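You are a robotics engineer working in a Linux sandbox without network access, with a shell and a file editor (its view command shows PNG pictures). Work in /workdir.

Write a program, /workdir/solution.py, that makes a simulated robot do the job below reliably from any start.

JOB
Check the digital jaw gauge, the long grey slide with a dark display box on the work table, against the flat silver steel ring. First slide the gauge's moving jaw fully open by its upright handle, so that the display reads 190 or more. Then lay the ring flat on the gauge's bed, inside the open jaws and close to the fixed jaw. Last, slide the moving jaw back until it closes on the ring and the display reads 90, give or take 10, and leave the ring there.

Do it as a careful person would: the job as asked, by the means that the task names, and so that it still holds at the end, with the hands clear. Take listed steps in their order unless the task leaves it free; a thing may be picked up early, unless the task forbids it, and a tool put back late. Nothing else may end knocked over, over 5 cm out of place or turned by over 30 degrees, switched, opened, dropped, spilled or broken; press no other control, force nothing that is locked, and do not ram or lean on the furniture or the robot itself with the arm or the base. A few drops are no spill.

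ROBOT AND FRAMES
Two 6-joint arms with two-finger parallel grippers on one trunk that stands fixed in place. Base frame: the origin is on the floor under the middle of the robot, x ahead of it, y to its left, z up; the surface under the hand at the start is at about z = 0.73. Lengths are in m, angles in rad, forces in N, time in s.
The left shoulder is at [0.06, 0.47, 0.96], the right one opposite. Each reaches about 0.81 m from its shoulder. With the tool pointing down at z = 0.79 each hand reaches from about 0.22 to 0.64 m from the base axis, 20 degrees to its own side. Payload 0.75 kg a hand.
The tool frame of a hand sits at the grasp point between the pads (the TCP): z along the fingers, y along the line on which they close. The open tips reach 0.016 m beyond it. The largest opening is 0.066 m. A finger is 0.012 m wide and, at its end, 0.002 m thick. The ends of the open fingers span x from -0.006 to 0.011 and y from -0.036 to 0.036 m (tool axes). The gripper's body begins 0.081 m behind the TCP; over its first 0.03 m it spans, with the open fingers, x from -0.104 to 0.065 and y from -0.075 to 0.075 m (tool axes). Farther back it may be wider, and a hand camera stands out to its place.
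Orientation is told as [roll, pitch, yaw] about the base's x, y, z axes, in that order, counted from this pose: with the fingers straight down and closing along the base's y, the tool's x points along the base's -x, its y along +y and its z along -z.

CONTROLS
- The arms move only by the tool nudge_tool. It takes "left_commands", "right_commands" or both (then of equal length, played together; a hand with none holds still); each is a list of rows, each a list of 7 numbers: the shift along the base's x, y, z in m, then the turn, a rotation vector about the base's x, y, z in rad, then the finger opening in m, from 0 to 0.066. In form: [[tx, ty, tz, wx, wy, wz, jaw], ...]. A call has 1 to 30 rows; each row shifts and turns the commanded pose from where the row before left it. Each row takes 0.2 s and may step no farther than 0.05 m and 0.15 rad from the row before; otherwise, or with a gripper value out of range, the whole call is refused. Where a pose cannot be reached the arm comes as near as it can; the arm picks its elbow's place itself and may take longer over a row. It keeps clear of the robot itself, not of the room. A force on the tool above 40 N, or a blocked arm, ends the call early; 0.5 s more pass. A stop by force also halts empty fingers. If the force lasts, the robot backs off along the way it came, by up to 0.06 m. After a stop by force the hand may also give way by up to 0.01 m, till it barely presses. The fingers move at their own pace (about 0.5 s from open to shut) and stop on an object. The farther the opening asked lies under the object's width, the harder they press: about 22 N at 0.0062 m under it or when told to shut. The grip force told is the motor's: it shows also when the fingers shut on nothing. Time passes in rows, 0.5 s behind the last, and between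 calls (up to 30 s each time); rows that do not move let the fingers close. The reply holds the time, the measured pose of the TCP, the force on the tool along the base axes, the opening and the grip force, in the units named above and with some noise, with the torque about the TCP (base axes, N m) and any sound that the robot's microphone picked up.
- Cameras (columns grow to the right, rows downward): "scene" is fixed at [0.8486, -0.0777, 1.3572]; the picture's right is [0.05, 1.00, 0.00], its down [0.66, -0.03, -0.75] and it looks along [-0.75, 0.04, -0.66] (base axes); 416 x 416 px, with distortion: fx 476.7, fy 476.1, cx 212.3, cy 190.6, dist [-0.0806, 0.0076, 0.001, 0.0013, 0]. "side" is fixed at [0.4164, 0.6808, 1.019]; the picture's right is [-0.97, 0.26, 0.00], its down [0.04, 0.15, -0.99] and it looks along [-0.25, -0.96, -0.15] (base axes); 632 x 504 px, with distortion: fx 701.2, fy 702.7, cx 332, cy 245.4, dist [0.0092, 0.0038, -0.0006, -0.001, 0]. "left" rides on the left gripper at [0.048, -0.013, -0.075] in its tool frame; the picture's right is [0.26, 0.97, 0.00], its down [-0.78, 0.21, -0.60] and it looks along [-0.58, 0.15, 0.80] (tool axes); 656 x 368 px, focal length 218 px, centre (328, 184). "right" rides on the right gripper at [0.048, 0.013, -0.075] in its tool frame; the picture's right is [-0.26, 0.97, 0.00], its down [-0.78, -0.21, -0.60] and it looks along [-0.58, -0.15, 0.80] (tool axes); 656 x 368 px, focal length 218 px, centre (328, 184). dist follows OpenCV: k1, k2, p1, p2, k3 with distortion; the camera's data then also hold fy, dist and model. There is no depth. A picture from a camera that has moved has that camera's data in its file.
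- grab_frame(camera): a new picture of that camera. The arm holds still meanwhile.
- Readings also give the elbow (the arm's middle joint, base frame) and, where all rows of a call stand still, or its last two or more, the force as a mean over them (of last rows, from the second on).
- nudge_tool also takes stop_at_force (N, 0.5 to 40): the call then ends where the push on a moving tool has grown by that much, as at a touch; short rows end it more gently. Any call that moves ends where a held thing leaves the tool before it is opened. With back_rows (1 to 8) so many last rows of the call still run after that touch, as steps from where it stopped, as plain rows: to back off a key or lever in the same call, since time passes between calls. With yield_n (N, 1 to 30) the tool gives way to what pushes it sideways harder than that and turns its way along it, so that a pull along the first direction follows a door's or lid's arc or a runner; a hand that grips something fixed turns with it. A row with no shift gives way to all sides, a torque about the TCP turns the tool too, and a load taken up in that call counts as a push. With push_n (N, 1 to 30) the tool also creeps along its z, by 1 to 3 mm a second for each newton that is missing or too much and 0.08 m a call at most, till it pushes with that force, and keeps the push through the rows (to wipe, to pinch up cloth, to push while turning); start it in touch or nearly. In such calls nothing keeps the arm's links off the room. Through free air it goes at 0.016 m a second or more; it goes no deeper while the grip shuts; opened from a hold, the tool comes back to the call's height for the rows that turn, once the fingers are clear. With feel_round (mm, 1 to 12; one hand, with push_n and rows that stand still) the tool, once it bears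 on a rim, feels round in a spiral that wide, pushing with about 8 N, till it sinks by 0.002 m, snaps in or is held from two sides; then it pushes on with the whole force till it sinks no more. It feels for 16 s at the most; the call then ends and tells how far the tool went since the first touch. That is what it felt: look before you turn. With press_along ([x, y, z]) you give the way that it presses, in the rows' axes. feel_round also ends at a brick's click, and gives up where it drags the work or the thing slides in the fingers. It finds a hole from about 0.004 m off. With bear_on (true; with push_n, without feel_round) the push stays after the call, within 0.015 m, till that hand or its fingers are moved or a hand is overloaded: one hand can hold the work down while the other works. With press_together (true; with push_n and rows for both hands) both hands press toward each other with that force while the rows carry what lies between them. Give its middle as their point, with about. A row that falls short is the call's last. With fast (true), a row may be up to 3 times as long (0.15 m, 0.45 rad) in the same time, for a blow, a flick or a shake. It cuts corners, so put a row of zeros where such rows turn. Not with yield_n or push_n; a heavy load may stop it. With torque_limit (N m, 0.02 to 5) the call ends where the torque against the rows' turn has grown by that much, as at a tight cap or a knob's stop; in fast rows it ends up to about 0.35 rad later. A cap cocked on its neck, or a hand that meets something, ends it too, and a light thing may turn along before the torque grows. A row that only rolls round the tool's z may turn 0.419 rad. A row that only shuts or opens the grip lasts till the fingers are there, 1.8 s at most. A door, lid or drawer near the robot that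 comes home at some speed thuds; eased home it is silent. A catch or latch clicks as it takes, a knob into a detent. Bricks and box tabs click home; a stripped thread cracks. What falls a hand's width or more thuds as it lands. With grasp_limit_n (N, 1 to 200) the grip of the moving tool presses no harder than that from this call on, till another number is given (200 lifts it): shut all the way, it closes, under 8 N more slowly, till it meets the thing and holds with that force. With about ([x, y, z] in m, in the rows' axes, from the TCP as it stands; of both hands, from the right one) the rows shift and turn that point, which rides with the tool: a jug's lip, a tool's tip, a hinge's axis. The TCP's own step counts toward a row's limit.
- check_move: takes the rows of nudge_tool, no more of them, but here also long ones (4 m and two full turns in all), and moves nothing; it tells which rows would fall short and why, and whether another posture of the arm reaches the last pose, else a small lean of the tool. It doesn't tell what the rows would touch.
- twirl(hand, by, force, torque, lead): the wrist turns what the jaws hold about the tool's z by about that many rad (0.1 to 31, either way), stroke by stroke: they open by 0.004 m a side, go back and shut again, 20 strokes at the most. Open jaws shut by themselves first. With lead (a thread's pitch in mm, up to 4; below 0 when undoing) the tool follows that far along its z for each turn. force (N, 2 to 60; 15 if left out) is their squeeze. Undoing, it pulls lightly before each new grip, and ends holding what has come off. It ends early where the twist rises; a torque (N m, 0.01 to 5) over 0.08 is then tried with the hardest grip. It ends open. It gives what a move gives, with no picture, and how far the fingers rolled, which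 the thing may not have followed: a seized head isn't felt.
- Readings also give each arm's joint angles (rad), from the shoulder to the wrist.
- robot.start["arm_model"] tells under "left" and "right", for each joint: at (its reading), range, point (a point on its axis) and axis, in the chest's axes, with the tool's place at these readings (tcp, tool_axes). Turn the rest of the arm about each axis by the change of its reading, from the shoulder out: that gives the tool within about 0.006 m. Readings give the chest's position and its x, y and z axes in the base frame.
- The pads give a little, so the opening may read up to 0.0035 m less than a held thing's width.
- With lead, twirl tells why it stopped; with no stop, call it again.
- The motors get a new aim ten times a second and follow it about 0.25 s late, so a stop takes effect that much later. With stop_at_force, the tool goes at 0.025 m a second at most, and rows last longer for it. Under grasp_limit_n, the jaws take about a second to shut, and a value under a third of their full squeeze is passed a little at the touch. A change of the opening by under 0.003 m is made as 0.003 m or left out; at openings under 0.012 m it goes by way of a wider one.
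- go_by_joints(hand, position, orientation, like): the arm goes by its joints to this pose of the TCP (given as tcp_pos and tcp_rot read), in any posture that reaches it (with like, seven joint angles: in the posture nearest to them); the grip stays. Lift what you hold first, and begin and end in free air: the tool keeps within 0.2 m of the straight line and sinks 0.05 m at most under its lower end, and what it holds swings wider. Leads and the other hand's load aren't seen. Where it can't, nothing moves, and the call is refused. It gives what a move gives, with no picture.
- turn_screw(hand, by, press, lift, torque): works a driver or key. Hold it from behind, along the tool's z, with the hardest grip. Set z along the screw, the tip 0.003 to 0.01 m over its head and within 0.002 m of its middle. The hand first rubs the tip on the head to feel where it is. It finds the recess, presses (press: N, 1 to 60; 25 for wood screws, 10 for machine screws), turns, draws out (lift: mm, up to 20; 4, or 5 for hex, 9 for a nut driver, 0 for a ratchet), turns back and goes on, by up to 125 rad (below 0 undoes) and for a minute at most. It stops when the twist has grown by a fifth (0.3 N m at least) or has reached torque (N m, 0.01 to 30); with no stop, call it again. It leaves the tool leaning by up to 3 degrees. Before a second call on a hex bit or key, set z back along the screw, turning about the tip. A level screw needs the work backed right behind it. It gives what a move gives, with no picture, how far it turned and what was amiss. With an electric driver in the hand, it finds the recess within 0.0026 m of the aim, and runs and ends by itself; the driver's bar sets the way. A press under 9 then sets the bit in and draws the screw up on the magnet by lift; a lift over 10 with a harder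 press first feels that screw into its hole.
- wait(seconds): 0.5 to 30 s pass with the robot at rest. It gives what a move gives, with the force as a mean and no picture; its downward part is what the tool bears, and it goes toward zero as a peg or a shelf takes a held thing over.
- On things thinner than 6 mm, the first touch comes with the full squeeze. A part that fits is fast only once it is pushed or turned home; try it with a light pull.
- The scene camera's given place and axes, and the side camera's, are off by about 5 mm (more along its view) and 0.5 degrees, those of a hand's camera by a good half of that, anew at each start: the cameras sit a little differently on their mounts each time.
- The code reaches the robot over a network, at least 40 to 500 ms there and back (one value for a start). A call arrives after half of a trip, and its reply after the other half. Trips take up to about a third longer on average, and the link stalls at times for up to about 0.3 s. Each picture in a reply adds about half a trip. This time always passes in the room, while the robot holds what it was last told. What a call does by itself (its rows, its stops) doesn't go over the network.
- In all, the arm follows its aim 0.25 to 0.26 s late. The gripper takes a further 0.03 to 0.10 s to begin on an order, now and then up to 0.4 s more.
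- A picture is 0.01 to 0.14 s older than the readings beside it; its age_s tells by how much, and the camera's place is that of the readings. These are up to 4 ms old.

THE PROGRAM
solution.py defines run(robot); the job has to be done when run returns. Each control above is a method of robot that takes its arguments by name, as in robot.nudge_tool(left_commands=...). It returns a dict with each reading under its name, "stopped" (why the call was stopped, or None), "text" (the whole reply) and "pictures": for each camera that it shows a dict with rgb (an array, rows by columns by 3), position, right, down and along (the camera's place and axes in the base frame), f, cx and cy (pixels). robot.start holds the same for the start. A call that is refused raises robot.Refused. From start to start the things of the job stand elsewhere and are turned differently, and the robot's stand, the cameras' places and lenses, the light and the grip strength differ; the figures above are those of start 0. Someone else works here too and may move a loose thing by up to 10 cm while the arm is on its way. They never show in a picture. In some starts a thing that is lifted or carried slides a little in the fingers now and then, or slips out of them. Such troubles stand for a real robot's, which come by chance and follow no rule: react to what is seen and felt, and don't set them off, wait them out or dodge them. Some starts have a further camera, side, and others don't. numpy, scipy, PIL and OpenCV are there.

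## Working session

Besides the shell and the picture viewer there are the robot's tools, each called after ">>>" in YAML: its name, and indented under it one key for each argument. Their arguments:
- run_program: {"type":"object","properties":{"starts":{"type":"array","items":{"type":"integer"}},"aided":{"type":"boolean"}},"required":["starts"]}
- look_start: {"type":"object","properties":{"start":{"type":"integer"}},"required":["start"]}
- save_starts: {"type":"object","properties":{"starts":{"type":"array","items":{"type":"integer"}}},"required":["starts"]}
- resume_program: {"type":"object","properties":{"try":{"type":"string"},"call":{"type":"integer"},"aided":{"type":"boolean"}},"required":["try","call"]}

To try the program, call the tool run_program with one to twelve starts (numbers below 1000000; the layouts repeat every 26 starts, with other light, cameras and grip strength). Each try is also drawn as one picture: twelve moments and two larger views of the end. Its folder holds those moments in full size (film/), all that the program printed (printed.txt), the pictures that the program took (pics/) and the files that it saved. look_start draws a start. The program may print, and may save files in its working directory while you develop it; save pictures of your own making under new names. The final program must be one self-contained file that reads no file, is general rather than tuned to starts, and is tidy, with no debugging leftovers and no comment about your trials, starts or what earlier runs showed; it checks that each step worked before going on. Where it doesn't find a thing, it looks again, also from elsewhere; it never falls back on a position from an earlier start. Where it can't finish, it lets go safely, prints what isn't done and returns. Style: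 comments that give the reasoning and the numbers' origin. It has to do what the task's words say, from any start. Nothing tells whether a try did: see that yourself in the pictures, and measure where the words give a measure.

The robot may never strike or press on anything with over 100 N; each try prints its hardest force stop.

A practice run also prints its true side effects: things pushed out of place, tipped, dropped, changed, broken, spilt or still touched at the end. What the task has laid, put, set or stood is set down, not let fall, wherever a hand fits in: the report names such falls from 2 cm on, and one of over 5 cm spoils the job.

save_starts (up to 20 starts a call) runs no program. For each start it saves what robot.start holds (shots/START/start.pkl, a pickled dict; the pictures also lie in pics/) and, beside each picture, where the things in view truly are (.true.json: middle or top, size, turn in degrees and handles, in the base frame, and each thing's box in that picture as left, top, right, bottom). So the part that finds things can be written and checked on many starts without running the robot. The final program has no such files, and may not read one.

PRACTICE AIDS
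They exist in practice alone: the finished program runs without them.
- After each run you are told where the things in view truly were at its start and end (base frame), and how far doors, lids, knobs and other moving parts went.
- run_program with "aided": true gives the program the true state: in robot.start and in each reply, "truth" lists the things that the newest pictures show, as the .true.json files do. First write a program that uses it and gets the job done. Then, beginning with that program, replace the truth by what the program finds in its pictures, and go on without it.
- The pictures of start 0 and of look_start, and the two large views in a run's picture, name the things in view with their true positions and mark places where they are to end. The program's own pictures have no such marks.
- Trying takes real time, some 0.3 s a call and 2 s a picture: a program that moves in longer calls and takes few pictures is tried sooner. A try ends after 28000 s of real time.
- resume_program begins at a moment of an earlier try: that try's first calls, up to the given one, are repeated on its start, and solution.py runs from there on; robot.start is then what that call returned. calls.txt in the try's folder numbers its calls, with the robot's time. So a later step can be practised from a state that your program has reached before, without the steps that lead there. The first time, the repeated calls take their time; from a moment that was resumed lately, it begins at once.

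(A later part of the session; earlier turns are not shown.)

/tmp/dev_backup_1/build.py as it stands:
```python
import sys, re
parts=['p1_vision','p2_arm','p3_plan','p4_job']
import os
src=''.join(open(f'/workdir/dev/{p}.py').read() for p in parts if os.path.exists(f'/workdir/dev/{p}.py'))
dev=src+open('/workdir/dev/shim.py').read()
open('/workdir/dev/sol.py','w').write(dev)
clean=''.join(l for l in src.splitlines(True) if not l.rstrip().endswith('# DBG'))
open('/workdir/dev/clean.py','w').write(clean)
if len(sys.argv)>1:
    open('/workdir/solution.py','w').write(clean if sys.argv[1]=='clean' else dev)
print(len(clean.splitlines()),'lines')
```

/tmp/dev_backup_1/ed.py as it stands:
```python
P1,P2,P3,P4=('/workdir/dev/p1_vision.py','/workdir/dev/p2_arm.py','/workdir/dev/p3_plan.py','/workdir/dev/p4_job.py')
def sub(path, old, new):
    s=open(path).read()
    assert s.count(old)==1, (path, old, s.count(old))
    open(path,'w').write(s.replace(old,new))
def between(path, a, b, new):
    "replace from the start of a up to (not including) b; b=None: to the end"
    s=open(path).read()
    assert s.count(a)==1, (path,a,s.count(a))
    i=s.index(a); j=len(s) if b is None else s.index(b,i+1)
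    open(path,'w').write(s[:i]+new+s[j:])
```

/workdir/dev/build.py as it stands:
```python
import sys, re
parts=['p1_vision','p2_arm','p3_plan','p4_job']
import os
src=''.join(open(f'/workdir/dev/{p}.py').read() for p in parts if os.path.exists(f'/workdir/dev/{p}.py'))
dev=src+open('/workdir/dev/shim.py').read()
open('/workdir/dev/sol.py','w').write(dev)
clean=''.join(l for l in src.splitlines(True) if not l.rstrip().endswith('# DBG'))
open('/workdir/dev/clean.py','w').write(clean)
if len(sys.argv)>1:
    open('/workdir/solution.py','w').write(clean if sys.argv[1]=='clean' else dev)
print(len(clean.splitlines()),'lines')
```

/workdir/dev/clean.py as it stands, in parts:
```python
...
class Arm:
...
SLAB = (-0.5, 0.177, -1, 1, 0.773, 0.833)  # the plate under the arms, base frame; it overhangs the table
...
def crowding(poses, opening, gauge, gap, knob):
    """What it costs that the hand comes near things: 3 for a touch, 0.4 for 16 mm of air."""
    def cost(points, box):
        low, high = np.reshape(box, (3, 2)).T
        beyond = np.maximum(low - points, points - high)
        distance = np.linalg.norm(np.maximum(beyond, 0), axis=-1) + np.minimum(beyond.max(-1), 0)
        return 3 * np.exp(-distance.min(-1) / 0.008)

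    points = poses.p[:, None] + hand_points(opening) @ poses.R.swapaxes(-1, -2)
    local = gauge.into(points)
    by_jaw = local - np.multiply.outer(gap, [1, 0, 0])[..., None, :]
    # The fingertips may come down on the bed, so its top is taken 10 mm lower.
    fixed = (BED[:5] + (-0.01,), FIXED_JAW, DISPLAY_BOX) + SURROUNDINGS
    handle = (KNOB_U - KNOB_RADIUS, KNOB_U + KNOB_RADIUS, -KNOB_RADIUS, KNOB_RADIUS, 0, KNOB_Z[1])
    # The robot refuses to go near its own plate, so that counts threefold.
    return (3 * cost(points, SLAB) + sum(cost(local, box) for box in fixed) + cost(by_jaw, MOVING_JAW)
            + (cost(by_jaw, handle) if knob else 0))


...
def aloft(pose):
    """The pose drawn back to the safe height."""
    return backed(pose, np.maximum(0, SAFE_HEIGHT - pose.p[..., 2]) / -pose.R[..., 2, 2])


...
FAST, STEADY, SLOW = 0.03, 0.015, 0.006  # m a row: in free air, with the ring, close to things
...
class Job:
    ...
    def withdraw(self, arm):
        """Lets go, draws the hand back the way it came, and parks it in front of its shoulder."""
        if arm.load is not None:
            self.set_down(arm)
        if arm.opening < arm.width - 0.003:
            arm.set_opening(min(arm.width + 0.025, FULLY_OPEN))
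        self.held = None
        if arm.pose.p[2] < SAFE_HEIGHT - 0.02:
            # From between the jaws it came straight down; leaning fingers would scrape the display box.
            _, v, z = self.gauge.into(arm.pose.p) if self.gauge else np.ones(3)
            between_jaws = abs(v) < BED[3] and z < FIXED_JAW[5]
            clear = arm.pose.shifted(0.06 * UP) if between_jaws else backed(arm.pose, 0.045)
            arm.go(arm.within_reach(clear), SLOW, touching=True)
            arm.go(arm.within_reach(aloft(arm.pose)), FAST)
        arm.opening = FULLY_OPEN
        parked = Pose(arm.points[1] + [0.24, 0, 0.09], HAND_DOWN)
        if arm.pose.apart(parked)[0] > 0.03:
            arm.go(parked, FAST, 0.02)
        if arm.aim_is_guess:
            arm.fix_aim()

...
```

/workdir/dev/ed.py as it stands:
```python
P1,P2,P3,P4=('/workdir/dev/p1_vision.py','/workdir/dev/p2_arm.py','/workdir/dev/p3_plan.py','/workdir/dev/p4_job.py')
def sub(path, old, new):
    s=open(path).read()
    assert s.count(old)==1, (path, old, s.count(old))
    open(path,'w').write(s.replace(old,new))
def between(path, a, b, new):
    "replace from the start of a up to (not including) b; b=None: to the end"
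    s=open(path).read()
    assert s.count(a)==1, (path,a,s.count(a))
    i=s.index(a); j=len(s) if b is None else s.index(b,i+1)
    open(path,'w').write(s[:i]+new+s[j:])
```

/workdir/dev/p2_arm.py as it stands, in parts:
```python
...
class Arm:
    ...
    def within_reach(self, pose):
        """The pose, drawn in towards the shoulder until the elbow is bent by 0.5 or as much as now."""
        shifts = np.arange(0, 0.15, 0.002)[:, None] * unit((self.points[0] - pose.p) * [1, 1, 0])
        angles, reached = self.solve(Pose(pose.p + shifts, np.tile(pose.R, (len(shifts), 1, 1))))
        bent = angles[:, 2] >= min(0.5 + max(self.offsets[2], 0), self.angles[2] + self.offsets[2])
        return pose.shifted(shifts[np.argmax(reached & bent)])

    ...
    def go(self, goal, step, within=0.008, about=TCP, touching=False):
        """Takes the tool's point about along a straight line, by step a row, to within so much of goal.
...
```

```bash
cd /workdir && cat dev/t8.py; export OMP_NUM_THREADS=1; (python3 dev/t8.py 0 > /tmp/a0.txt & python3 dev/t8.py 1 > /tmp/a1.txt; wait); cat /tmp/a0.txt /tmp/a1.txt | sed -e 's/  */ /g' | cut -c1-200 | head -90
```

```text
import sys; sys.path.insert(0,'/workdir/dev')
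from common import load,gframe
from sol import *
import sol
sol.dbg=lambda *a:None
class R: pass
def desc(c): return "%s %+d lean %3.0f yaw %4.0f -> %4.0f" % (c.arm.name[0],c.side,*np.degrees([np.arcsin(c.pick[2, 0]), bearing(-1j*0+c.pick[:, 1].real) if 0 else np.arctan2(-c.pick[0,1],c.pick[1,1]), np.arctan2(-c.place[0,1],c.place[1,1])]))
for i in range(int(sys.argv[1]),26,2):
    s,T=load(i); o,A=gframe(T); g=Pose(o,A); r=Pose(np.array(T['ring gauge']['centre'])+[0,0,.009],np.eye(3))
    rb=R(); rb.start=s
    arms=[Arm(rb,n,[]) for n in('left','right')]; t2=time.time(); goal=Pose(g.out(LAID),np.eye(3)); out='%2d'%i
    for _ in range(3):
        c=next_move(arms,g,0.2,r,goal,1+3*_)
        if c.lifted: break
        out+=' slide %+4.0f mm %s |'%(1000*np.linalg.norm(c.to.p-r.p)*np.sign((c.to.p-r.p)@A[:,0]),desc(c)[:22]); r=c.to
    a=c.arm; held=ring_grip(r,c.pick,c.side).inverse().times(r).p; a.load=held
    q=a.solve(ring_grip(r,c.pick,c.side))[0]; M0=a.moment(q,held); a.angles=q; dev=[]
    top=r.shifted((goal.p[2]+CARRY_HEIGHT-r.p[2])*UP)
    for P in (ring_grip(top,c.pick,c.side),ring_grip(goal.shifted(CARRY_HEIGHT*UP),c.place,c.side),ring_grip(goal,c.place,c.side)):
        p=a.line(a.angles,P,0.015,held); b=a.bearable(p); dev.append(np.linalg.norm(a.forward(p)[0].p-a.forward(b)[0].p,axis=1).max()); a.angles=b[-1]; q3=locals().get('q3',[]); dev.append(b[-1][2]/1000)
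    print(out,'carry %.1f'%c.cost,desc(c),'M %.2f %.2f'%(M0,a.moment(a.angles,held)),'dev',mm(dev[::2]),'q3',mm(dev[1::2]),'t %.1f'%(time.time()-t2),flush=True)
 0 slide -141 mm r -1 lean -10 yaw -170 | carry 4.1 r -1 lean -5 yaw -0 -> 20 M 1.06 1.33 dev [0. 0. 0.] q3 [1.6 0.9 1. ] t 17.2
 2 carry 4.4 r -1 lean -5 yaw 90 -> 20 M 1.06 1.33 dev [0. 0. 0.] q3 [1.7 0.9 1. ] t 8.6
 4 carry 2.3 r -1 lean -5 yaw 10 -> 10 M 1.04 1.29 dev [0. 0. 0.] q3 [1.7 1.1 1.1] t 10.3
 6 carry 5.5 l -1 lean -10 yaw -0 -> -0 M 1.11 1.39 dev [0. 0. 0.] q3 [1.6 0.8 0.9] t 9.4
 8 carry 6.3 l -1 lean -10 yaw -70 -> -10 M 1.11 1.39 dev [0. 0. 0.] q3 [1.6 0.8 0.9] t 9.5
10 slide -72 mm r +1 lean 0 yaw 90 | carry 4.8 r -1 lean -15 yaw -0 -> 20 M 1.05 1.37 dev [0. 0. 0.] q3 [1.7 0.9 1. ] t 19.2
12 slide -119 mm r -1 lean 0 yaw 90 | carry 4.6 r -1 lean -15 yaw -0 -> 20 M 1.04 1.37 dev [0. 0. 0.] q3 [1.7 0.9 1. ] t 20.0
14 carry 2.9 r +1 lean -5 yaw 90 -> 100 M 1.01 1.30 dev [0. 0. 0.] q3 [1.7 1. 1. ] t 9.7
16 slide -135 mm r -1 lean 0 yaw 90 | carry 4.6 r -1 lean -15 yaw -0 -> 20 M 1.04 1.37 dev [0. 0. 0.] q3 [1.7 0.9 1. ] t 20.3
18 carry 4.7 r -1 lean -15 yaw -0 -> 20 M 1.05 1.37 dev [0. 0. 0.] q3 [1.7 0.9 1. ] t 10.2
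20 carry 10.4 r -1 lean -20 yaw 120 -> 20 M 1.12 1.43 dev [0. 0. 0.] q3 [1.6 0.7 0.8] t 10.6
22 slide -127 mm r -1 lean 5 yaw -0 | carry 3.4 r -1 lean -5 yaw -0 -> 20 M 1.00 1.33 dev [0. 0. 0.] q3 [1.7 0.9 1. ] t 20.4
24 slide -161 mm r +1 lean 0 yaw 10 | carry 3.7 r -1 lean -5 yaw -0 -> 20 M 1.07 1.33 dev [0. 0. 0.] q3 [1.6 0.9 1. ] t 21.7
 1 carry 2.1 r -1 lean -5 yaw 10 -> 10 M 1.01 1.29 dev [0. 0. 0.] q3 [1.7 1.1 1.1] t 11.5
 3 carry 3.3 r -1 lean -5 yaw -0 -> 20 M 1.01 1.33 dev [0. 0. 0.] q3 [1.7 0.9 1. ] t 8.9
 5 carry 4.6 l +1 lean -20 yaw -180 -> -130 M 0.70 0.91 dev [0. 0. 0.] q3 [2.2 1.9 1.9] t 9.4
 7 slide -105 mm r -1 lean -5 yaw -0 | carry 4.7 r -1 lean -15 yaw 10 -> 20 M 1.05 1.37 dev [0. 0. 0.] q3 [1.7 0.9 1. ] t 20.0
 9 slide -31 mm r +1 lean -5 yaw -0 | carry 5.8 r -1 lean -15 yaw 100 -> 20 M 1.11 1.37 dev [0. 0. 0.] q3 [1.7 0.9 1. ] t 25.0
11 slide -39 mm r -1 lean -5 yaw -0 | carry 4.8 r -1 lean -15 yaw 10 -> 20 M 1.06 1.37 dev [0. 0. 0.] q3 [1.7 0.9 1. ] t 19.0
13 slide -103 mm r -1 lean -20 yaw -180 | carry 3.0 r -1 lean -5 yaw -0 -> 20 M 1.02 1.33 dev [0. 0. 0.] q3 [1.7 0.9 1. ] t 21.2
15 carry 2.3 r -1 lean -5 yaw -0 -> 10 M 0.98 1.29 dev [0. 0. 0.] q3 [1.8 1.1 1.1] t 10.4
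17 slide +70 mm l -1 lean 0 yaw -90 | carry 6.2 l -1 lean -10 yaw -80 -> -10 M 1.05 1.39 dev [0. 0. 0.] q3 [1.7 0.8 0.9] t 18.1
19 slide -31 mm l -1 lean -5 yaw -0 | carry 8.4 l -1 lean -20 yaw -0 -> -10 M 1.15 1.44 dev [0. 0. 0.] q3 [1.6 0.8 0.8] t 21.9
21 slide -95 mm r -1 lean -5 yaw -0 | carry 4.7 r -1 lean -15 yaw 10 -> 20 M 1.06 1.37 dev [0. 0. 0.] q3 [1.7 0.9 1. ] t 26.3
23 slide -101 mm r -1 lean 0 yaw -0 | carry 3.4 r -1 lean -5 yaw -0 -> 20 M 1.00 1.33 dev [0. 0. 0.] q3 [1.7 0.9 1. ] t 19.2
25 carry 2.8 r -1 lean 0 yaw -0 -> 10 M 0.95 1.28 dev [0. 0. 0.] q3 [1.8 1. 1.1] t 12.6
```

```bash
cd /workdir && python3 - <<'E'
import sys; sys.path.insert(0,'dev')
from ed import *
sub(P3,'''    # The robot refuses to go near its own plate, so that counts threefold.
    return (3 * cost(points, SLAB)''','''    # The robot refuses to go near its own plate, and the place of that against the gauge is
    # known to a centimetre only. Sixfold is as if it were 14 mm nearer.
    return (6 * cost(points, SLAB)''')
sub(P4,'''            arm.go(arm.within_reach(aloft(arm.pose)), FAST)
''','''            arm.go(arm.within_reach(aloft(arm.pose)), FAST, 0.02)
''')
E
python3 dev/build.py dev; export OMP_NUM_THREADS=1; (python3 dev/t8.py 0 > /tmp/b0.txt & python3 dev/t8.py 1 > /tmp/b1.txt; wait); diff <(cat /tmp/a0.txt /tmp/a1.txt | sed -e 's/ dev.*//' -e 's/  */ /g') <(cat /tmp/b0.txt /tmp/b1.txt | sed -e 's/ dev.*//' -e 's/  */ /g') | grep '^>'
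```

```text
1292 lines
>  0 carry 13.1 l -1 lean -25 yaw -100 -> -50 M 1.06 1.45
>  2 slide -73 mm r -1 lean -5 yaw -0 | carry 2.8 r -1 lean -10 yaw -0 -> 10 M 1.02 1.32
>  4 carry 2.4 r -1 lean -5 yaw -0 -> 10 M 1.05 1.29
>  6 carry 7.1 l -1 lean -10 yaw -0 -> -0 M 1.11 1.39
>  8 carry 6.9 l -1 lean -10 yaw -70 -> -10 M 1.11 1.39
> 10 slide -72 mm r +1 lean 0 yaw 90 | carry 5.0 r -1 lean -15 yaw -0 -> 20 M 1.05 1.37
> 12 slide -119 mm r -1 lean -5 yaw 10 | carry 4.6 r -1 lean -15 yaw -0 -> 20 M 1.04 1.37
> 14 carry 3.0 r +1 lean 0 yaw 90 -> 100 M 1.03 1.31
> 20 carry 11.0 r -1 lean -20 yaw 120 -> 20 M 1.12 1.43
> 22 slide -127 mm r -1 lean 5 yaw -0 | carry 3.8 r -1 lean -5 yaw -0 -> 20 M 1.00 1.33
> 24 slide -161 mm r +1 lean 0 yaw 10 | carry 4.1 r -1 lean -5 yaw -0 -> 20 M 1.07 1.33
>  1 carry 2.2 r -1 lean -5 yaw 10 -> 10 M 1.01 1.29
>  3 carry 3.8 r -1 lean -5 yaw -0 -> 20 M 1.01 1.33
>  5 carry 5.7 l +1 lean -20 yaw -180 -> -130 M 0.70 0.91
>  7 slide -105 mm r -1 lean 0 yaw -10 | carry 4.7 r -1 lean -15 yaw 10 -> 20 M 1.05 1.37
>  9 slide -122 mm r +1 lean -5 yaw 10 | carry 4.8 r -1 lean -15 yaw 10 -> 20 M 1.07 1.37
> 13 slide -103 mm r -1 lean -20 yaw -180 | carry 3.1 r -1 lean -5 yaw -0 -> 20 M 1.02 1.33
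> 17 slide +70 mm l -1 lean 0 yaw -90 | carry 6.4 l -1 lean -10 yaw -90 -> -10 M 1.06 1.39
> 19 carry 10.7 l -1 lean -20 yaw -80 -> -40 M 1.11 1.45
> 21 slide -95 mm r -1 lean -5 yaw -0 | carry 4.8 r -1 lean -15 yaw 10 -> 20 M 1.06 1.37
> 23 slide -101 mm r -1 lean 5 yaw -0 | carry 3.8 r -1 lean -5 yaw -0 -> 20 M 1.00 1.33
> 25 carry 3.1 r -1 lean 0 yaw -0 -> 10 M 0.95 1.28
```

```bash
cd /workdir && python3 - <<'E'
import sys; sys.path.insert(0,'dev')
from ed import *
sub(P3,'''    # The robot refuses to go near its own plate, and the place of that against the gauge is
    # known to a centimetre only. Sixfold is as if it were 14 mm nearer.
    return (6 * cost(points, SLAB)''','''    # The robot refuses to go near its own plate, so that counts threefold.
    return (3 * cost(points, SLAB)''')
E
python3 dev/build.py dev
```

```text
1291 lines
```

>>> run_program:
  starts: [130,135,136,138,143,147,149,150,154,155]
  aided: true

```text
start 130: the program ran to its end; ended at 236 s after 135 calls; force stops 0; side effects: none; picture: runs/028_start130/film.png
truly, at the start (base frame, m): sliding gauge jaw middle [0.449, -0.098, 0.782], slid to 0.19 (shut 0.0, open 0.2); ring gauge middle [0.234, 0.041, 0.739], turned -1.0 degrees; jaw gauge bed top [0.441, -0.067, 0.752], turned 103.0 degrees; aluminium blank middle [0.294, -0.268, 0.801], turned 90.0 degrees; digital kitchen scale middle [0.325, 0.296, 0.739], turned 103.0 degrees; nylon blank middle [0.317, -0.363, 0.801], turned 90.0 degrees; stepped pin middle [0.529, 0.303, 0.792], turned 90.0 degrees; digital kitchen scale tare button middle [0.396, 0.369, 0.749], slid to -0.0 (shut 0.0, open 0.002); blank tray middle [0.364, -0.352, 0.745], turned 103.0 degrees; aluminium blank middle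 [0.611, 0.086, 0.793], turned 90.0 degrees; aluminium blank middle [0.339, -0.459, 0.801], turned 90.0 degrees; stepped pin middle [0.62, 0.221, 0.792], turned 90.0 degrees; chip brush middle [0.128, 0.393, 0.738], turned -177.0 degrees; brass slug middle [0.616, -0.067, 0.75], turned 90.0 degrees
truly, at the end (base frame, m): sliding gauge jaw middle [0.431, -0.023, 0.782], slid to 0.113 (shut 0.0, open 0.2); ring gauge middle [0.444, -0.078, 0.761], turned 118.0 degrees; jaw gauge bed top [0.441, -0.067, 0.752], turned 103.0 degrees; aluminium blank middle [0.339, -0.459, 0.801], turned 90.0 degrees; nylon blank middle [0.317, -0.363, 0.801], turned 90.0 degrees; digital kitchen scale tare button middle [0.396, 0.369, 0.749], slid to -0.0 (shut 0.0, open 0.002); aluminium blank middle [0.294, -0.268, 0.801], turned 90.0 degrees; blank tray middle [0.364, -0.352, 0.745], turned 103.0 degrees; digital kitchen scale middle [0.325, 0.296, 0.739], turned 103.0 degrees; chip brush middle [0.128, 0.393, 0.738], turned -177.0 degrees; green parts bin middle [0.416, -0.617, 0.765], turned 105.0 degrees; stepped pin middle [0.529, 0.303, 0.792], turned 90.0 degrees
truly, parts that move: sliding gauge jaw slides from 0 (shut) to 200 (open) mm: 190 at the start, -0 to 190 on the way, 113 at the end; digital kitchen scale tare button slides from 0 (shut) to 2 (open) mm: -0 at the start, -0 to -0 on the way, -0 at the end
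Looking again, since the ring is not where it was
Done: the jaw is closed on the ring, at a gap of 88 mm.

start 135: the program ran to its end; ended at 165 s after 95 calls; force stops 0; side effects: none; picture: runs/028_start135/film.png
truly, at the start (base frame, m): sliding gauge jaw middle [0.457, 0.318, 0.782], slid to 0.19 (shut 0.0, open 0.2); ring gauge middle [0.221, 0.237, 0.739], turned 46.0 degrees; jaw gauge bed top [0.43, 0.335, 0.752], turned 148.0 degrees; aluminium blank middle [0.442, 0.563, 0.793], turned 135.0 degrees; aluminium blank middle [0.468, 0.089, 0.801], turned 135.0 degrees; stepped pin middle [0.353, 0.666, 0.792], turned 135.0 degrees; stepped pin middle [0.231, 0.659, 0.792], turned 135.0 degrees; brass slug middle [0.554, 0.459, 0.75], turned 135.0 degrees; nylon blank middle [0.552, 0.038, 0.801], turned 135.0 degrees; digital kitchen scale middle [0.091, 0.51, 0.739], turned 148.0 degrees; oil can middle [0.531, 0.742, 0.823], turned 135.0 degrees; blank tray middle [0.577, 0.079, 0.745], turned 148.0 degrees; aluminium blank middle [0.635, -0.014, 0.801], turned 135.0 degrees; steel slug middle [0.687, 0.446, 0.755], turned 135.0 degrees; small spray bottle middle [0.324, 0.878, 0.842], turned 135.0 degrees
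truly, at the end (base frame, m): sliding gauge jaw middle [0.392, 0.359, 0.782], slid to 0.1131 (shut 0.0, open 0.2); ring gauge middle [0.439, 0.328, 0.761], turned 163.0 degrees; jaw gauge bed top [0.43, 0.335, 0.752], turned 148.0 degrees; aluminium blank middle [0.442, 0.563, 0.793], turned 135.0 degrees; stepped pin middle [0.231, 0.659, 0.792], turned 135.0 degrees; stepped pin middle [0.353, 0.666, 0.792], turned 135.0 degrees; digital kitchen scale middle [0.091, 0.51, 0.739], turned 148.0 degrees; brass slug middle [0.554, 0.459, 0.75], turned 135.0 degrees
truly, parts that move: sliding gauge jaw slides from 0 (shut) to 200 (open) mm: 190 at the start, -0 to 190 on the way, 113.1 at the end; small spray bottle trigger turns from 0 (shut) to 20 (open) degrees: -0 at the start, -0 to -0 on the way, -0 at the end
Looking again, since the ring is not where it was
Done: the jaw is closed on the ring, at a gap of 87 mm.

start 136: the program ran to its end; ended at 172 s after 113 calls; force stops 0; side effects: none; picture: runs/028_start136/film.png
truly, at the start (base frame, m): sliding gauge jaw middle [0.449, -0.048, 0.782], slid to 0.19 (shut 0.0, open 0.2); ring gauge middle [0.273, 0.02, 0.739], turned 1.0 degrees; jaw gauge bed top [0.441, -0.017, 0.752], turned 103.0 degrees; aluminium blank middle [0.294, -0.218, 0.801], turned 90.0 degrees; nylon blank middle [0.317, -0.313, 0.801], turned 90.0 degrees; aluminium blank middle [0.611, 0.136, 0.793], turned 90.0 degrees; digital kitchen scale middle [0.325, 0.346, 0.739], turned 103.0 degrees; stepped pin middle [0.529, 0.353, 0.792], turned 90.0 degrees; blank tray middle [0.364, -0.302, 0.745], turned 103.0 degrees; stepped pin middle [0.62, 0.272, 0.792], turned 90.0 degrees; aluminium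 blank middle [0.339, -0.409, 0.801], turned 90.0 degrees; digital kitchen scale tare button middle [0.396, 0.419, 0.749], slid to -0.0 (shut 0.0, open 0.002); brass slug middle [0.616, -0.017, 0.75], turned 90.0 degrees; steel v-block middle [0.607, -0.286, 0.758], turned 107.0 degrees; steel slug middle [0.702, -0.12, 0.755], turned 90.0 degrees
truly, at the end (base frame, m): sliding gauge jaw middle [0.431, 0.027, 0.782], slid to 0.1128 (shut 0.0, open 0.2); ring gauge middle [0.445, -0.028, 0.761], turned -2.0 degrees; jaw gauge bed top [0.441, -0.017, 0.752], turned 103.0 degrees; aluminium blank middle [0.339, -0.409, 0.801], turned 90.0 degrees; nylon blank middle [0.317, -0.313, 0.801], turned 90.0 degrees; digital kitchen scale tare button middle [0.396, 0.419, 0.749], slid to -0.0 (shut 0.0, open 0.002); digital kitchen scale middle [0.325, 0.346, 0.739], turned 103.0 degrees; rubber stamp middle [0.401, 0.59, 0.769], turned 103.0 degrees; green parts bin middle [0.416, -0.567, 0.765], turned 105.0 degrees; aluminium blank middle [0.294, -0.218, 0.801], turned 90.0 degrees; chip brush middle [0.128, 0.444, 0.738], turned -177.0 degrees; blank tray middle [0.364, -0.302, 0.745], turned 103.0 degrees; stepped pin middle [0.529, 0.353, 0.792], turned 90.0 degrees; ink pad middle [0.34, 0.72, 0.738], turned 103.0 degrees; marker pen middle [0.553, 0.646, 0.739], turned 163.0 degrees
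truly, parts that move: sliding gauge jaw slides from 0 (shut) to 200 (open) mm: 190 at the start, -0 to 190 on the way, 112.8 at the end; digital kitchen scale tare button slides from 0 (shut) to 2 (open) mm: -0 at the start, -0 to -0 on the way, -0 at the end
Done: the jaw is closed on the ring, at a gap of 88 mm.

start 138: the program ran to its end; ended at 336 s after 133 calls; force stops 1, the hardest at 40 N; side effects: none; picture: runs/028_start138/film.png
truly, at the start (base frame, m): sliding gauge jaw middle [0.449, -0.048, 0.782], slid to 0.19 (shut 0.0, open 0.2); ring gauge middle [0.267, 0.037, 0.739], turned 90.0 degrees; jaw gauge bed top [0.441, -0.017, 0.752], turned 103.0 degrees; aluminium blank middle [0.294, -0.218, 0.801], turned 90.0 degrees; digital kitchen scale middle [0.325, 0.346, 0.739], turned 103.0 degrees; stepped pin middle [0.529, 0.353, 0.792], turned 90.0 degrees; nylon blank middle [0.317, -0.313, 0.801], turned 90.0 degrees; digital kitchen scale tare button middle [0.396, 0.419, 0.749], slid to -0.0 (shut 0.0, open 0.002); aluminium blank middle [0.611, 0.136, 0.793], turned 90.0 degrees; stepped pin middle [0.62, 0.271, 0.792], turned 90.0 degrees; blank tray middle [0.364, -0.302, 0.745], turned 103.0 degrees; brass slug middle [0.616, -0.017, 0.75], turned 90.0 degrees; aluminium blank middle [0.339, -0.409, 0.801], turned 90.0 degrees; chip brush middle [0.128, 0.443, 0.738], turned -177.0 degrees; steel v-block middle [0.607, -0.286, 0.758], turned 107.0 degrees; steel slug middle [0.702, -0.12, 0.755], turned 90.0 degrees
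truly, at the end (base frame, m): sliding gauge jaw middle [0.405, 0.137, 0.782], slid to -0.0 (shut 0.0, open 0.2); ring gauge middle [0.181, 0.052, 0.739], turned 87.0 degrees; jaw gauge bed top [0.441, -0.017, 0.752], turned 103.0 degrees; aluminium blank middle [0.339, -0.409, 0.801], turned 90.0 degrees; nylon blank middle [0.317, -0.313, 0.801], turned 90.0 degrees; digital kitchen scale middle [0.325, 0.346, 0.739], turned 103.0 degrees; green parts bin middle [0.416, -0.567, 0.765], turned 105.0 degrees; aluminium blank middle [0.294, -0.218, 0.801], turned 90.0 degrees; chip brush middle [0.128, 0.443, 0.738], turned -177.0 degrees; blank tray middle [0.364, -0.302, 0.745], turned 103.0 degrees; stepped pin middle [0.529, 0.353, 0.792], turned 90.0 degrees
truly, parts that move: sliding gauge jaw slides from 0 (shut) to 200 (open) mm: 190 at the start, -0 to 190 on the way, -0 at the end; digital kitchen scale tare button slides from 0 (shut) to 2 (open) mm: -0 at the start, -0 to -0 on the way, -0 at the end
Looking again, since stopped in row 3 (left hand): the force on the tool passed its limit at 40 N (the readings are from after the stop); the commanded pose is now the measured one
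Looking again, since the ring is not where it was
Looking again, since the left arm has fallen short
Looking again, since the ring is not where it was
Looking again, since the left arm has fallen short
Looking again, since the ring is not where it was
Looking again, since the left arm has fallen short
Looking again, since the ring is not where it was
Not done: laying the ring on the bed, closing the jaw

start 143: the program ran to its end; ended at 259 s after 148 calls; force stops 1, the hardest at 40 N; side effects: none; picture: runs/028_start143/film.png
truly, at the start (base frame, m): sliding gauge jaw middle [0.499, -0.148, 0.782], slid to 0.19 (shut 0.0, open 0.2); ring gauge middle [0.222, -0.045, 0.739], turned 0.0 degrees; jaw gauge bed top [0.491, -0.117, 0.752], turned 103.0 degrees; aluminium blank middle [0.344, -0.318, 0.801], turned 90.0 degrees; nylon blank middle [0.367, -0.413, 0.801], turned 90.0 degrees; digital kitchen scale middle [0.375, 0.246, 0.739], turned 103.0 degrees; aluminium blank middle [0.389, -0.509, 0.801], turned 90.0 degrees; blank tray middle [0.414, -0.402, 0.745], turned 103.0 degrees; stepped pin middle [0.579, 0.253, 0.792], turned 90.0 degrees; digital kitchen scale tare button middle [0.446, 0.319, 0.749], slid to -0.0 (shut 0.0, open 0.002); aluminium blank middle [0.661, 0.036, 0.793], turned 90.0 degrees; steel v-block middle [0.657, -0.386, 0.758], turned 107.0 degrees; stepped pin middle [0.67, 0.171, 0.792], turned 90.0 degrees; chip brush middle [0.178, 0.343, 0.738], turned -177.0 degrees; brass slug middle [0.666, -0.117, 0.75], turned 90.0 degrees
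truly, at the end (base frame, m): sliding gauge jaw middle [0.48, -0.07, 0.782], slid to 0.1101 (shut 0.0, open 0.2); ring gauge middle [0.494, -0.127, 0.761], turned 16.0 degrees; jaw gauge bed top [0.491, -0.117, 0.752], turned 103.0 degrees; nylon blank middle [0.367, -0.413, 0.801], turned 90.0 degrees; aluminium blank middle [0.389, -0.509, 0.801], turned 90.0 degrees; aluminium blank middle [0.344, -0.318, 0.801], turned 90.0 degrees; blank tray middle [0.414, -0.402, 0.745], turned 103.0 degrees; rubber stamp middle [0.452, 0.49, 0.769], turned 103.0 degrees; chip brush middle [0.178, 0.343, 0.738], turned -177.0 degrees; digital kitchen scale tare button middle [0.446, 0.319, 0.749], slid to -0.0 (shut 0.0, open 0.002); ink pad middle [0.391, 0.619, 0.738], turned 103.0 degrees; green parts bin middle [0.466, -0.667, 0.765], turned 105.0 degrees; digital kitchen scale middle [0.375, 0.246, 0.739], turned 103.0 degrees
truly, parts that move: sliding gauge jaw slides from 0 (shut) to 200 (open) mm: 190 at the start, -0 to 190 on the way, 110.1 at the end; digital kitchen scale tare button slides from 0 (shut) to 2 (open) mm: -0 at the start, -0 to -0 on the way, -0 at the end; small spray bottle trigger turns from 0 (shut) to 20 (open) degrees: -0 at the start, -0 to -0 on the way, -0 at the end
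Looking again, since stopped in row 4 (right hand): the force on the tool passed its limit at 40 N (the readings are from after the stop); the commanded pose is now the measured one
Looking again, since the right arm has fallen short
Looking again, since the right arm has fallen short
Done: the jaw is closed on the ring, at a gap of 90 mm.

start 147: the program ran to its end; ended at 249 s after 142 calls; force stops 0; side effects: none; picture: runs/028_start147/film.png
truly, at the start (base frame, m): sliding gauge jaw middle [0.449, -0.048, 0.782], slid to 0.19 (shut 0.0, open 0.2); ring gauge middle [0.241, -0.004, 0.739], turned 89.0 degrees; jaw gauge bed top [0.441, -0.017, 0.752], turned 103.0 degrees; aluminium blank middle [0.294, -0.218, 0.801], turned 90.0 degrees; nylon blank middle [0.317, -0.313, 0.801], turned 90.0 degrees; digital kitchen scale middle [0.325, 0.346, 0.739], turned 103.0 degrees; stepped pin middle [0.529, 0.353, 0.792], turned 90.0 degrees; aluminium blank middle [0.611, 0.136, 0.793], turned 90.0 degrees; blank tray middle [0.364, -0.302, 0.745], turned 103.0 degrees; stepped pin middle [0.62, 0.271, 0.792], turned 90.0 degrees; digital kitchen scale tare button middle [0.396, 0.419, 0.749], slid to -0.0 (shut 0.0, open 0.002); aluminium blank middle [0.339, -0.409, 0.801], turned 90.0 degrees; brass slug middle [0.616, -0.017, 0.75], turned 90.0 degrees; steel v-block middle [0.607, -0.286, 0.758], turned 107.0 degrees; steel slug middle [0.702, -0.12, 0.755], turned 90.0 degrees
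truly, at the end (base frame, m): sliding gauge jaw middle [0.43, 0.029, 0.782], slid to 0.1106 (shut 0.0, open 0.2); ring gauge middle [0.443, -0.027, 0.761], turned 170.0 degrees; jaw gauge bed top [0.441, -0.017, 0.752], turned 103.0 degrees; aluminium blank middle [0.339, -0.409, 0.801], turned 90.0 degrees; nylon blank middle [0.317, -0.313, 0.801], turned 90.0 degrees; digital kitchen scale tare button middle [0.396, 0.419, 0.749], slid to -0.0 (shut 0.0, open 0.002); green parts bin middle [0.416, -0.567, 0.765], turned 105.0 degrees; digital kitchen scale middle [0.325, 0.346, 0.739], turned 103.0 degrees; aluminium blank middle [0.294, -0.218, 0.801], turned 90.0 degrees; blank tray middle [0.364, -0.302, 0.745], turned 103.0 degrees; stepped pin middle [0.529, 0.353, 0.792], turned 90.0 degrees; chip brush middle [0.128, 0.443, 0.738], turned -177.0 degrees; marker pen middle [0.553, 0.646, 0.739], turned 163.0 degrees
truly, parts that move: sliding gauge jaw slides from 0 (shut) to 200 (open) mm: 190 at the start, -0 to 191.3 on the way, 110.6 at the end; digital kitchen scale tare button slides from 0 (shut) to 2 (open) mm: -0 at the start, -0 to -0 on the way, -0 at the end
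Done: the jaw is closed on the ring, at a gap of 90 mm.

start 149: the program ran to its end; ended at 279 s after 152 calls; force stops 0; side effects: none; picture: runs/028_start149/film.png
truly, at the start (base frame, m): sliding gauge jaw middle [0.499, -0.048, 0.782], slid to 0.19 (shut 0.0, open 0.2); ring gauge middle [0.287, 0.035, 0.739], turned -1.0 degrees; jaw gauge bed top [0.491, -0.017, 0.752], turned 103.0 degrees; aluminium blank middle [0.344, -0.218, 0.801], turned 90.0 degrees; stepped pin middle [0.579, 0.353, 0.792], turned 90.0 degrees; nylon blank middle [0.367, -0.313, 0.801], turned 90.0 degrees; digital kitchen scale middle [0.375, 0.346, 0.739], turned 103.0 degrees; digital kitchen scale tare button middle [0.446, 0.419, 0.749], slid to -0.0 (shut 0.0, open 0.002); stepped pin middle [0.67, 0.271, 0.792], turned 90.0 degrees; blank tray middle [0.414, -0.302, 0.745], turned 103.0 degrees; aluminium blank middle [0.661, 0.136, 0.793], turned 90.0 degrees; aluminium blank middle [0.389, -0.409, 0.801], turned 90.0 degrees; brass slug middle [0.666, -0.017, 0.75], turned 90.0 degrees; steel v-block middle [0.657, -0.286, 0.758], turned 107.0 degrees; rubber stamp middle [0.452, 0.59, 0.769], turned 103.0 degrees; chip brush middle [0.178, 0.443, 0.738], turned -177.0 degrees
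truly, at the end (base frame, m): sliding gauge jaw middle [0.48, 0.029, 0.782], slid to 0.1106 (shut 0.0, open 0.2); ring gauge middle [0.494, -0.027, 0.761], turned -100.0 degrees; jaw gauge bed top [0.491, -0.017, 0.752], turned 103.0 degrees; aluminium blank middle [0.389, -0.409, 0.801], turned 90.0 degrees; nylon blank middle [0.367, -0.313, 0.801], turned 90.0 degrees; digital kitchen scale tare button middle [0.446, 0.419, 0.749], slid to -0.0 (shut 0.0, open 0.002); digital kitchen scale middle [0.375, 0.346, 0.739], turned 103.0 degrees; chip brush middle [0.178, 0.443, 0.738], turned -177.0 degrees; aluminium blank middle [0.344, -0.218, 0.801], turned 90.0 degrees; green parts bin middle [0.466, -0.567, 0.765], turned 105.0 degrees; blank tray middle [0.414, -0.302, 0.745], turned 103.0 degrees; stepped pin middle [0.579, 0.353, 0.792], turned 90.0 degrees
truly, parts that move: sliding gauge jaw slides from 0 (shut) to 200 (open) mm: 190 at the start, -0 to 190 on the way, 110.6 at the end; digital kitchen scale tare button slides from 0 (shut) to 2 (open) mm: -0 at the start, -0 to -0 on the way, -0 at the end
Looking again, since the left arm has fallen short
Done: the jaw is closed on the ring, at a gap of 90 mm.

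start 150: the program ran to its end; ended at 269 s after 148 calls; force stops 0; side effects: none; picture: runs/028_start150/film.png
truly, at the start (base frame, m): sliding gauge jaw middle [0.549, -0.098, 0.782], slid to 0.19 (shut 0.0, open 0.2); ring gauge middle [0.308, -0.026, 0.739], turned -180.0 degrees; jaw gauge bed top [0.541, -0.067, 0.752], turned 103.0 degrees; aluminium blank middle [0.394, -0.268, 0.801], turned 90.0 degrees; nylon blank middle [0.417, -0.363, 0.801], turned 90.0 degrees; digital kitchen scale middle [0.425, 0.296, 0.739], turned 103.0 degrees; blank tray middle [0.464, -0.352, 0.745], turned 103.0 degrees; digital kitchen scale tare button middle [0.496, 0.369, 0.749], slid to -0.0 (shut 0.0, open 0.002); stepped pin middle [0.629, 0.303, 0.792], turned 90.0 degrees; aluminium blank middle [0.439, -0.459, 0.801], turned 90.0 degrees; aluminium blank middle [0.711, 0.086, 0.793], turned 90.0 degrees; stepped pin middle [0.72, 0.222, 0.792], turned 90.0 degrees; chip brush middle [0.228, 0.394, 0.738], turned -177.0 degrees; brass slug middle [0.716, -0.067, 0.75], turned 90.0 degrees; steel v-block middle [0.707, -0.336, 0.758], turned 107.0 degrees
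truly, at the end (base frame, m): sliding gauge jaw middle [0.531, -0.022, 0.782], slid to 0.1122 (shut 0.0, open 0.2); ring gauge middle [0.545, -0.077, 0.761], turned -152.0 degrees; jaw gauge bed top [0.541, -0.067, 0.752], turned 103.0 degrees; aluminium blank middle [0.439, -0.459, 0.801], turned 90.0 degrees; nylon blank middle [0.417, -0.363, 0.801], turned 90.0 degrees; chip brush middle [0.228, 0.394, 0.738], turned -177.0 degrees; aluminium blank middle [0.394, -0.268, 0.801], turned 90.0 degrees; digital kitchen scale tare button middle [0.496, 0.369, 0.749], slid to -0.0 (shut 0.0, open 0.002); digital kitchen scale middle [0.425, 0.296, 0.739], turned 103.0 degrees; blank tray middle [0.464, -0.352, 0.745], turned 103.0 degrees; green parts bin middle [0.517, -0.617, 0.765], turned 105.0 degrees
truly, parts that move: sliding gauge jaw slides from 0 (shut) to 200 (open) mm: 190 at the start, -0 to 190.1 on the way, 112.2 at the end; digital kitchen scale tare button slides from 0 (shut) to 2 (open) mm: -0 at the start, -0 to -0 on the way, -0 at the end
Looking again, since the ring is not where it was
Done: the jaw is closed on the ring, at a gap of 88 mm.

start 154: the program ran to its end; ended at 241 s after 138 calls; force stops 1, the hardest at 40 N; side effects: none; picture: runs/028_start154/film.png
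truly, at the start (base frame, m): sliding gauge jaw middle [0.449, -0.098, 0.782], slid to 0.19 (shut 0.0, open 0.2); ring gauge middle [0.27, 0.062, 0.739], turned 180.0 degrees; jaw gauge bed top [0.441, -0.067, 0.752], turned 103.0 degrees; aluminium blank middle [0.294, -0.268, 0.801], turned 90.0 degrees; nylon blank middle [0.317, -0.363, 0.801], turned 90.0 degrees; digital kitchen scale middle [0.325, 0.296, 0.739], turned 103.0 degrees; stepped pin middle [0.529, 0.303, 0.792], turned 90.0 degrees; aluminium blank middle [0.611, 0.086, 0.793], turned 90.0 degrees; blank tray middle [0.364, -0.352, 0.745], turned 103.0 degrees; digital kitchen scale tare button middle [0.396, 0.369, 0.749], slid to -0.0 (shut 0.0, open 0.002); stepped pin middle [0.62, 0.221, 0.792], turned 90.0 degrees; aluminium blank middle [0.339, -0.459, 0.801], turned 90.0 degrees; brass slug middle [0.616, -0.067, 0.75], turned 90.0 degrees
truly, at the end (base frame, m): sliding gauge jaw middle [0.431, -0.022, 0.782], slid to 0.1113 (shut 0.0, open 0.2); ring gauge middle [0.439, -0.079, 0.761], turned -87.0 degrees; jaw gauge bed top [0.441, -0.067, 0.752], turned 103.0 degrees; aluminium blank middle [0.339, -0.459, 0.801], turned 90.0 degrees; nylon blank middle [0.317, -0.363, 0.801], turned 90.0 degrees; aluminium blank middle [0.294, -0.268, 0.801], turned 90.0 degrees; blank tray middle [0.364, -0.352, 0.745], turned 103.0 degrees; green parts bin middle [0.416, -0.617, 0.765], turned 105.0 degrees; digital kitchen scale middle [0.325, 0.296, 0.739], turned 103.0 degrees; chip brush middle [0.128, 0.393, 0.738], turned -177.0 degrees; stepped pin middle [0.529, 0.303, 0.792], turned 90.0 degrees; steel v-block middle [0.607, -0.336, 0.758], turned 107.0 degrees
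truly, parts that move: sliding gauge jaw slides from 0 (shut) to 200 (open) mm: 190 at the start, -0 to 190 on the way, 111.3 at the end; digital kitchen scale tare button slides from 0 (shut) to 2 (open) mm: -0 at the start, -0 to -0 on the way, -0 at the end
Looking again, since the ring is not where it was
The carry was held up: stopped in row 7 (left hand): the force on the tool passed its limit at 40 N (the readings are from after the stop); the commanded pose is now the measured one
Looking again, since the left arm has fallen short
Done: the jaw is closed on the ring, at a gap of 88 mm.

start 155: the program ran to its end; ended at 162 s after 98 calls; force stops 1, the hardest at 40 N; side effects: none; picture: runs/028_start155/film.png
truly, at the start (base frame, m): sliding gauge jaw middle [0.499, -0.198, 0.782], slid to 0.19 (shut 0.0, open 0.2); ring gauge middle [0.268, -0.159, 0.739], turned -90.0 degrees; jaw gauge bed top [0.491, -0.167, 0.752], turned 103.0 degrees; aluminium blank middle [0.344, -0.368, 0.801], turned 90.0 degrees; nylon blank middle [0.367, -0.463, 0.801], turned 90.0 degrees; digital kitchen scale middle [0.375, 0.196, 0.739], turned 103.0 degrees; blank tray middle [0.414, -0.452, 0.745], turned 103.0 degrees; aluminium blank middle [0.389, -0.559, 0.801], turned 90.0 degrees; stepped pin middle [0.579, 0.203, 0.792], turned 90.0 degrees; digital kitchen scale tare button middle [0.446, 0.269, 0.749], slid to -0.0 (shut 0.0, open 0.002); aluminium blank middle [0.661, -0.014, 0.793], turned 90.0 degrees; stepped pin middle [0.67, 0.121, 0.792], turned 90.0 degrees; steel v-block middle [0.657, -0.436, 0.758], turned 107.0 degrees; chip brush middle [0.178, 0.293, 0.738], turned -177.0 degrees; brass slug middle [0.666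, -0.167, 0.75], turned 90.0 degrees
truly, at the end (base frame, m): sliding gauge jaw middle [0.48, -0.121, 0.782], slid to 0.1101 (shut 0.0, open 0.2); ring gauge middle [0.492, -0.177, 0.761], turned -80.0 degrees; jaw gauge bed top [0.491, -0.167, 0.752], turned 103.0 degrees; nylon blank middle [0.367, -0.463, 0.801], turned 90.0 degrees; aluminium blank middle [0.344, -0.368, 0.801], turned 90.0 degrees; aluminium blank middle [0.389, -0.559, 0.801], turned 90.0 degrees; blank tray middle [0.414, -0.452, 0.745], turned 103.0 degrees; rubber stamp middle [0.452, 0.44, 0.769], turned 103.0 degrees; ink pad middle [0.391, 0.569, 0.738], turned 103.0 degrees; chip brush middle [0.178, 0.293, 0.738], turned -177.0 degrees; digital kitchen scale tare button middle [0.446, 0.269, 0.749], slid to -0.0 (shut 0.0, open 0.002); green parts bin middle [0.466, -0.717, 0.765], turned 105.0 degrees; digital kitchen scale middle [0.375, 0.196, 0.739], turned 103.0 degrees; batch card middle [0.537, 0.645, 0.73], turned 107.0 degrees; marker pen middle [0.603, 0.496, 0.739], turned 163.0 degrees
truly, parts that move: sliding gauge jaw slides from 0 (shut) to 200 (open) mm: 190 at the start, 0 to 190.2 on the way, 110.1 at the end; digital kitchen scale tare button slides from 0 (shut) to 2 (open) mm: -0 at the start, -0 to -0 on the way, -0 at the end; small spray bottle trigger turns from 0 (shut) to 20 (open) degrees: -0 at the start, -0 to -0 on the way, -0 at the end
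Looking again, since stopped in row 4 (right hand): the force on the tool passed its limit at 40 N (the readings are from after the stop); the commanded pose is now the measured one
Done: the jaw is closed on the ring, at a gap of 90 mm.
```

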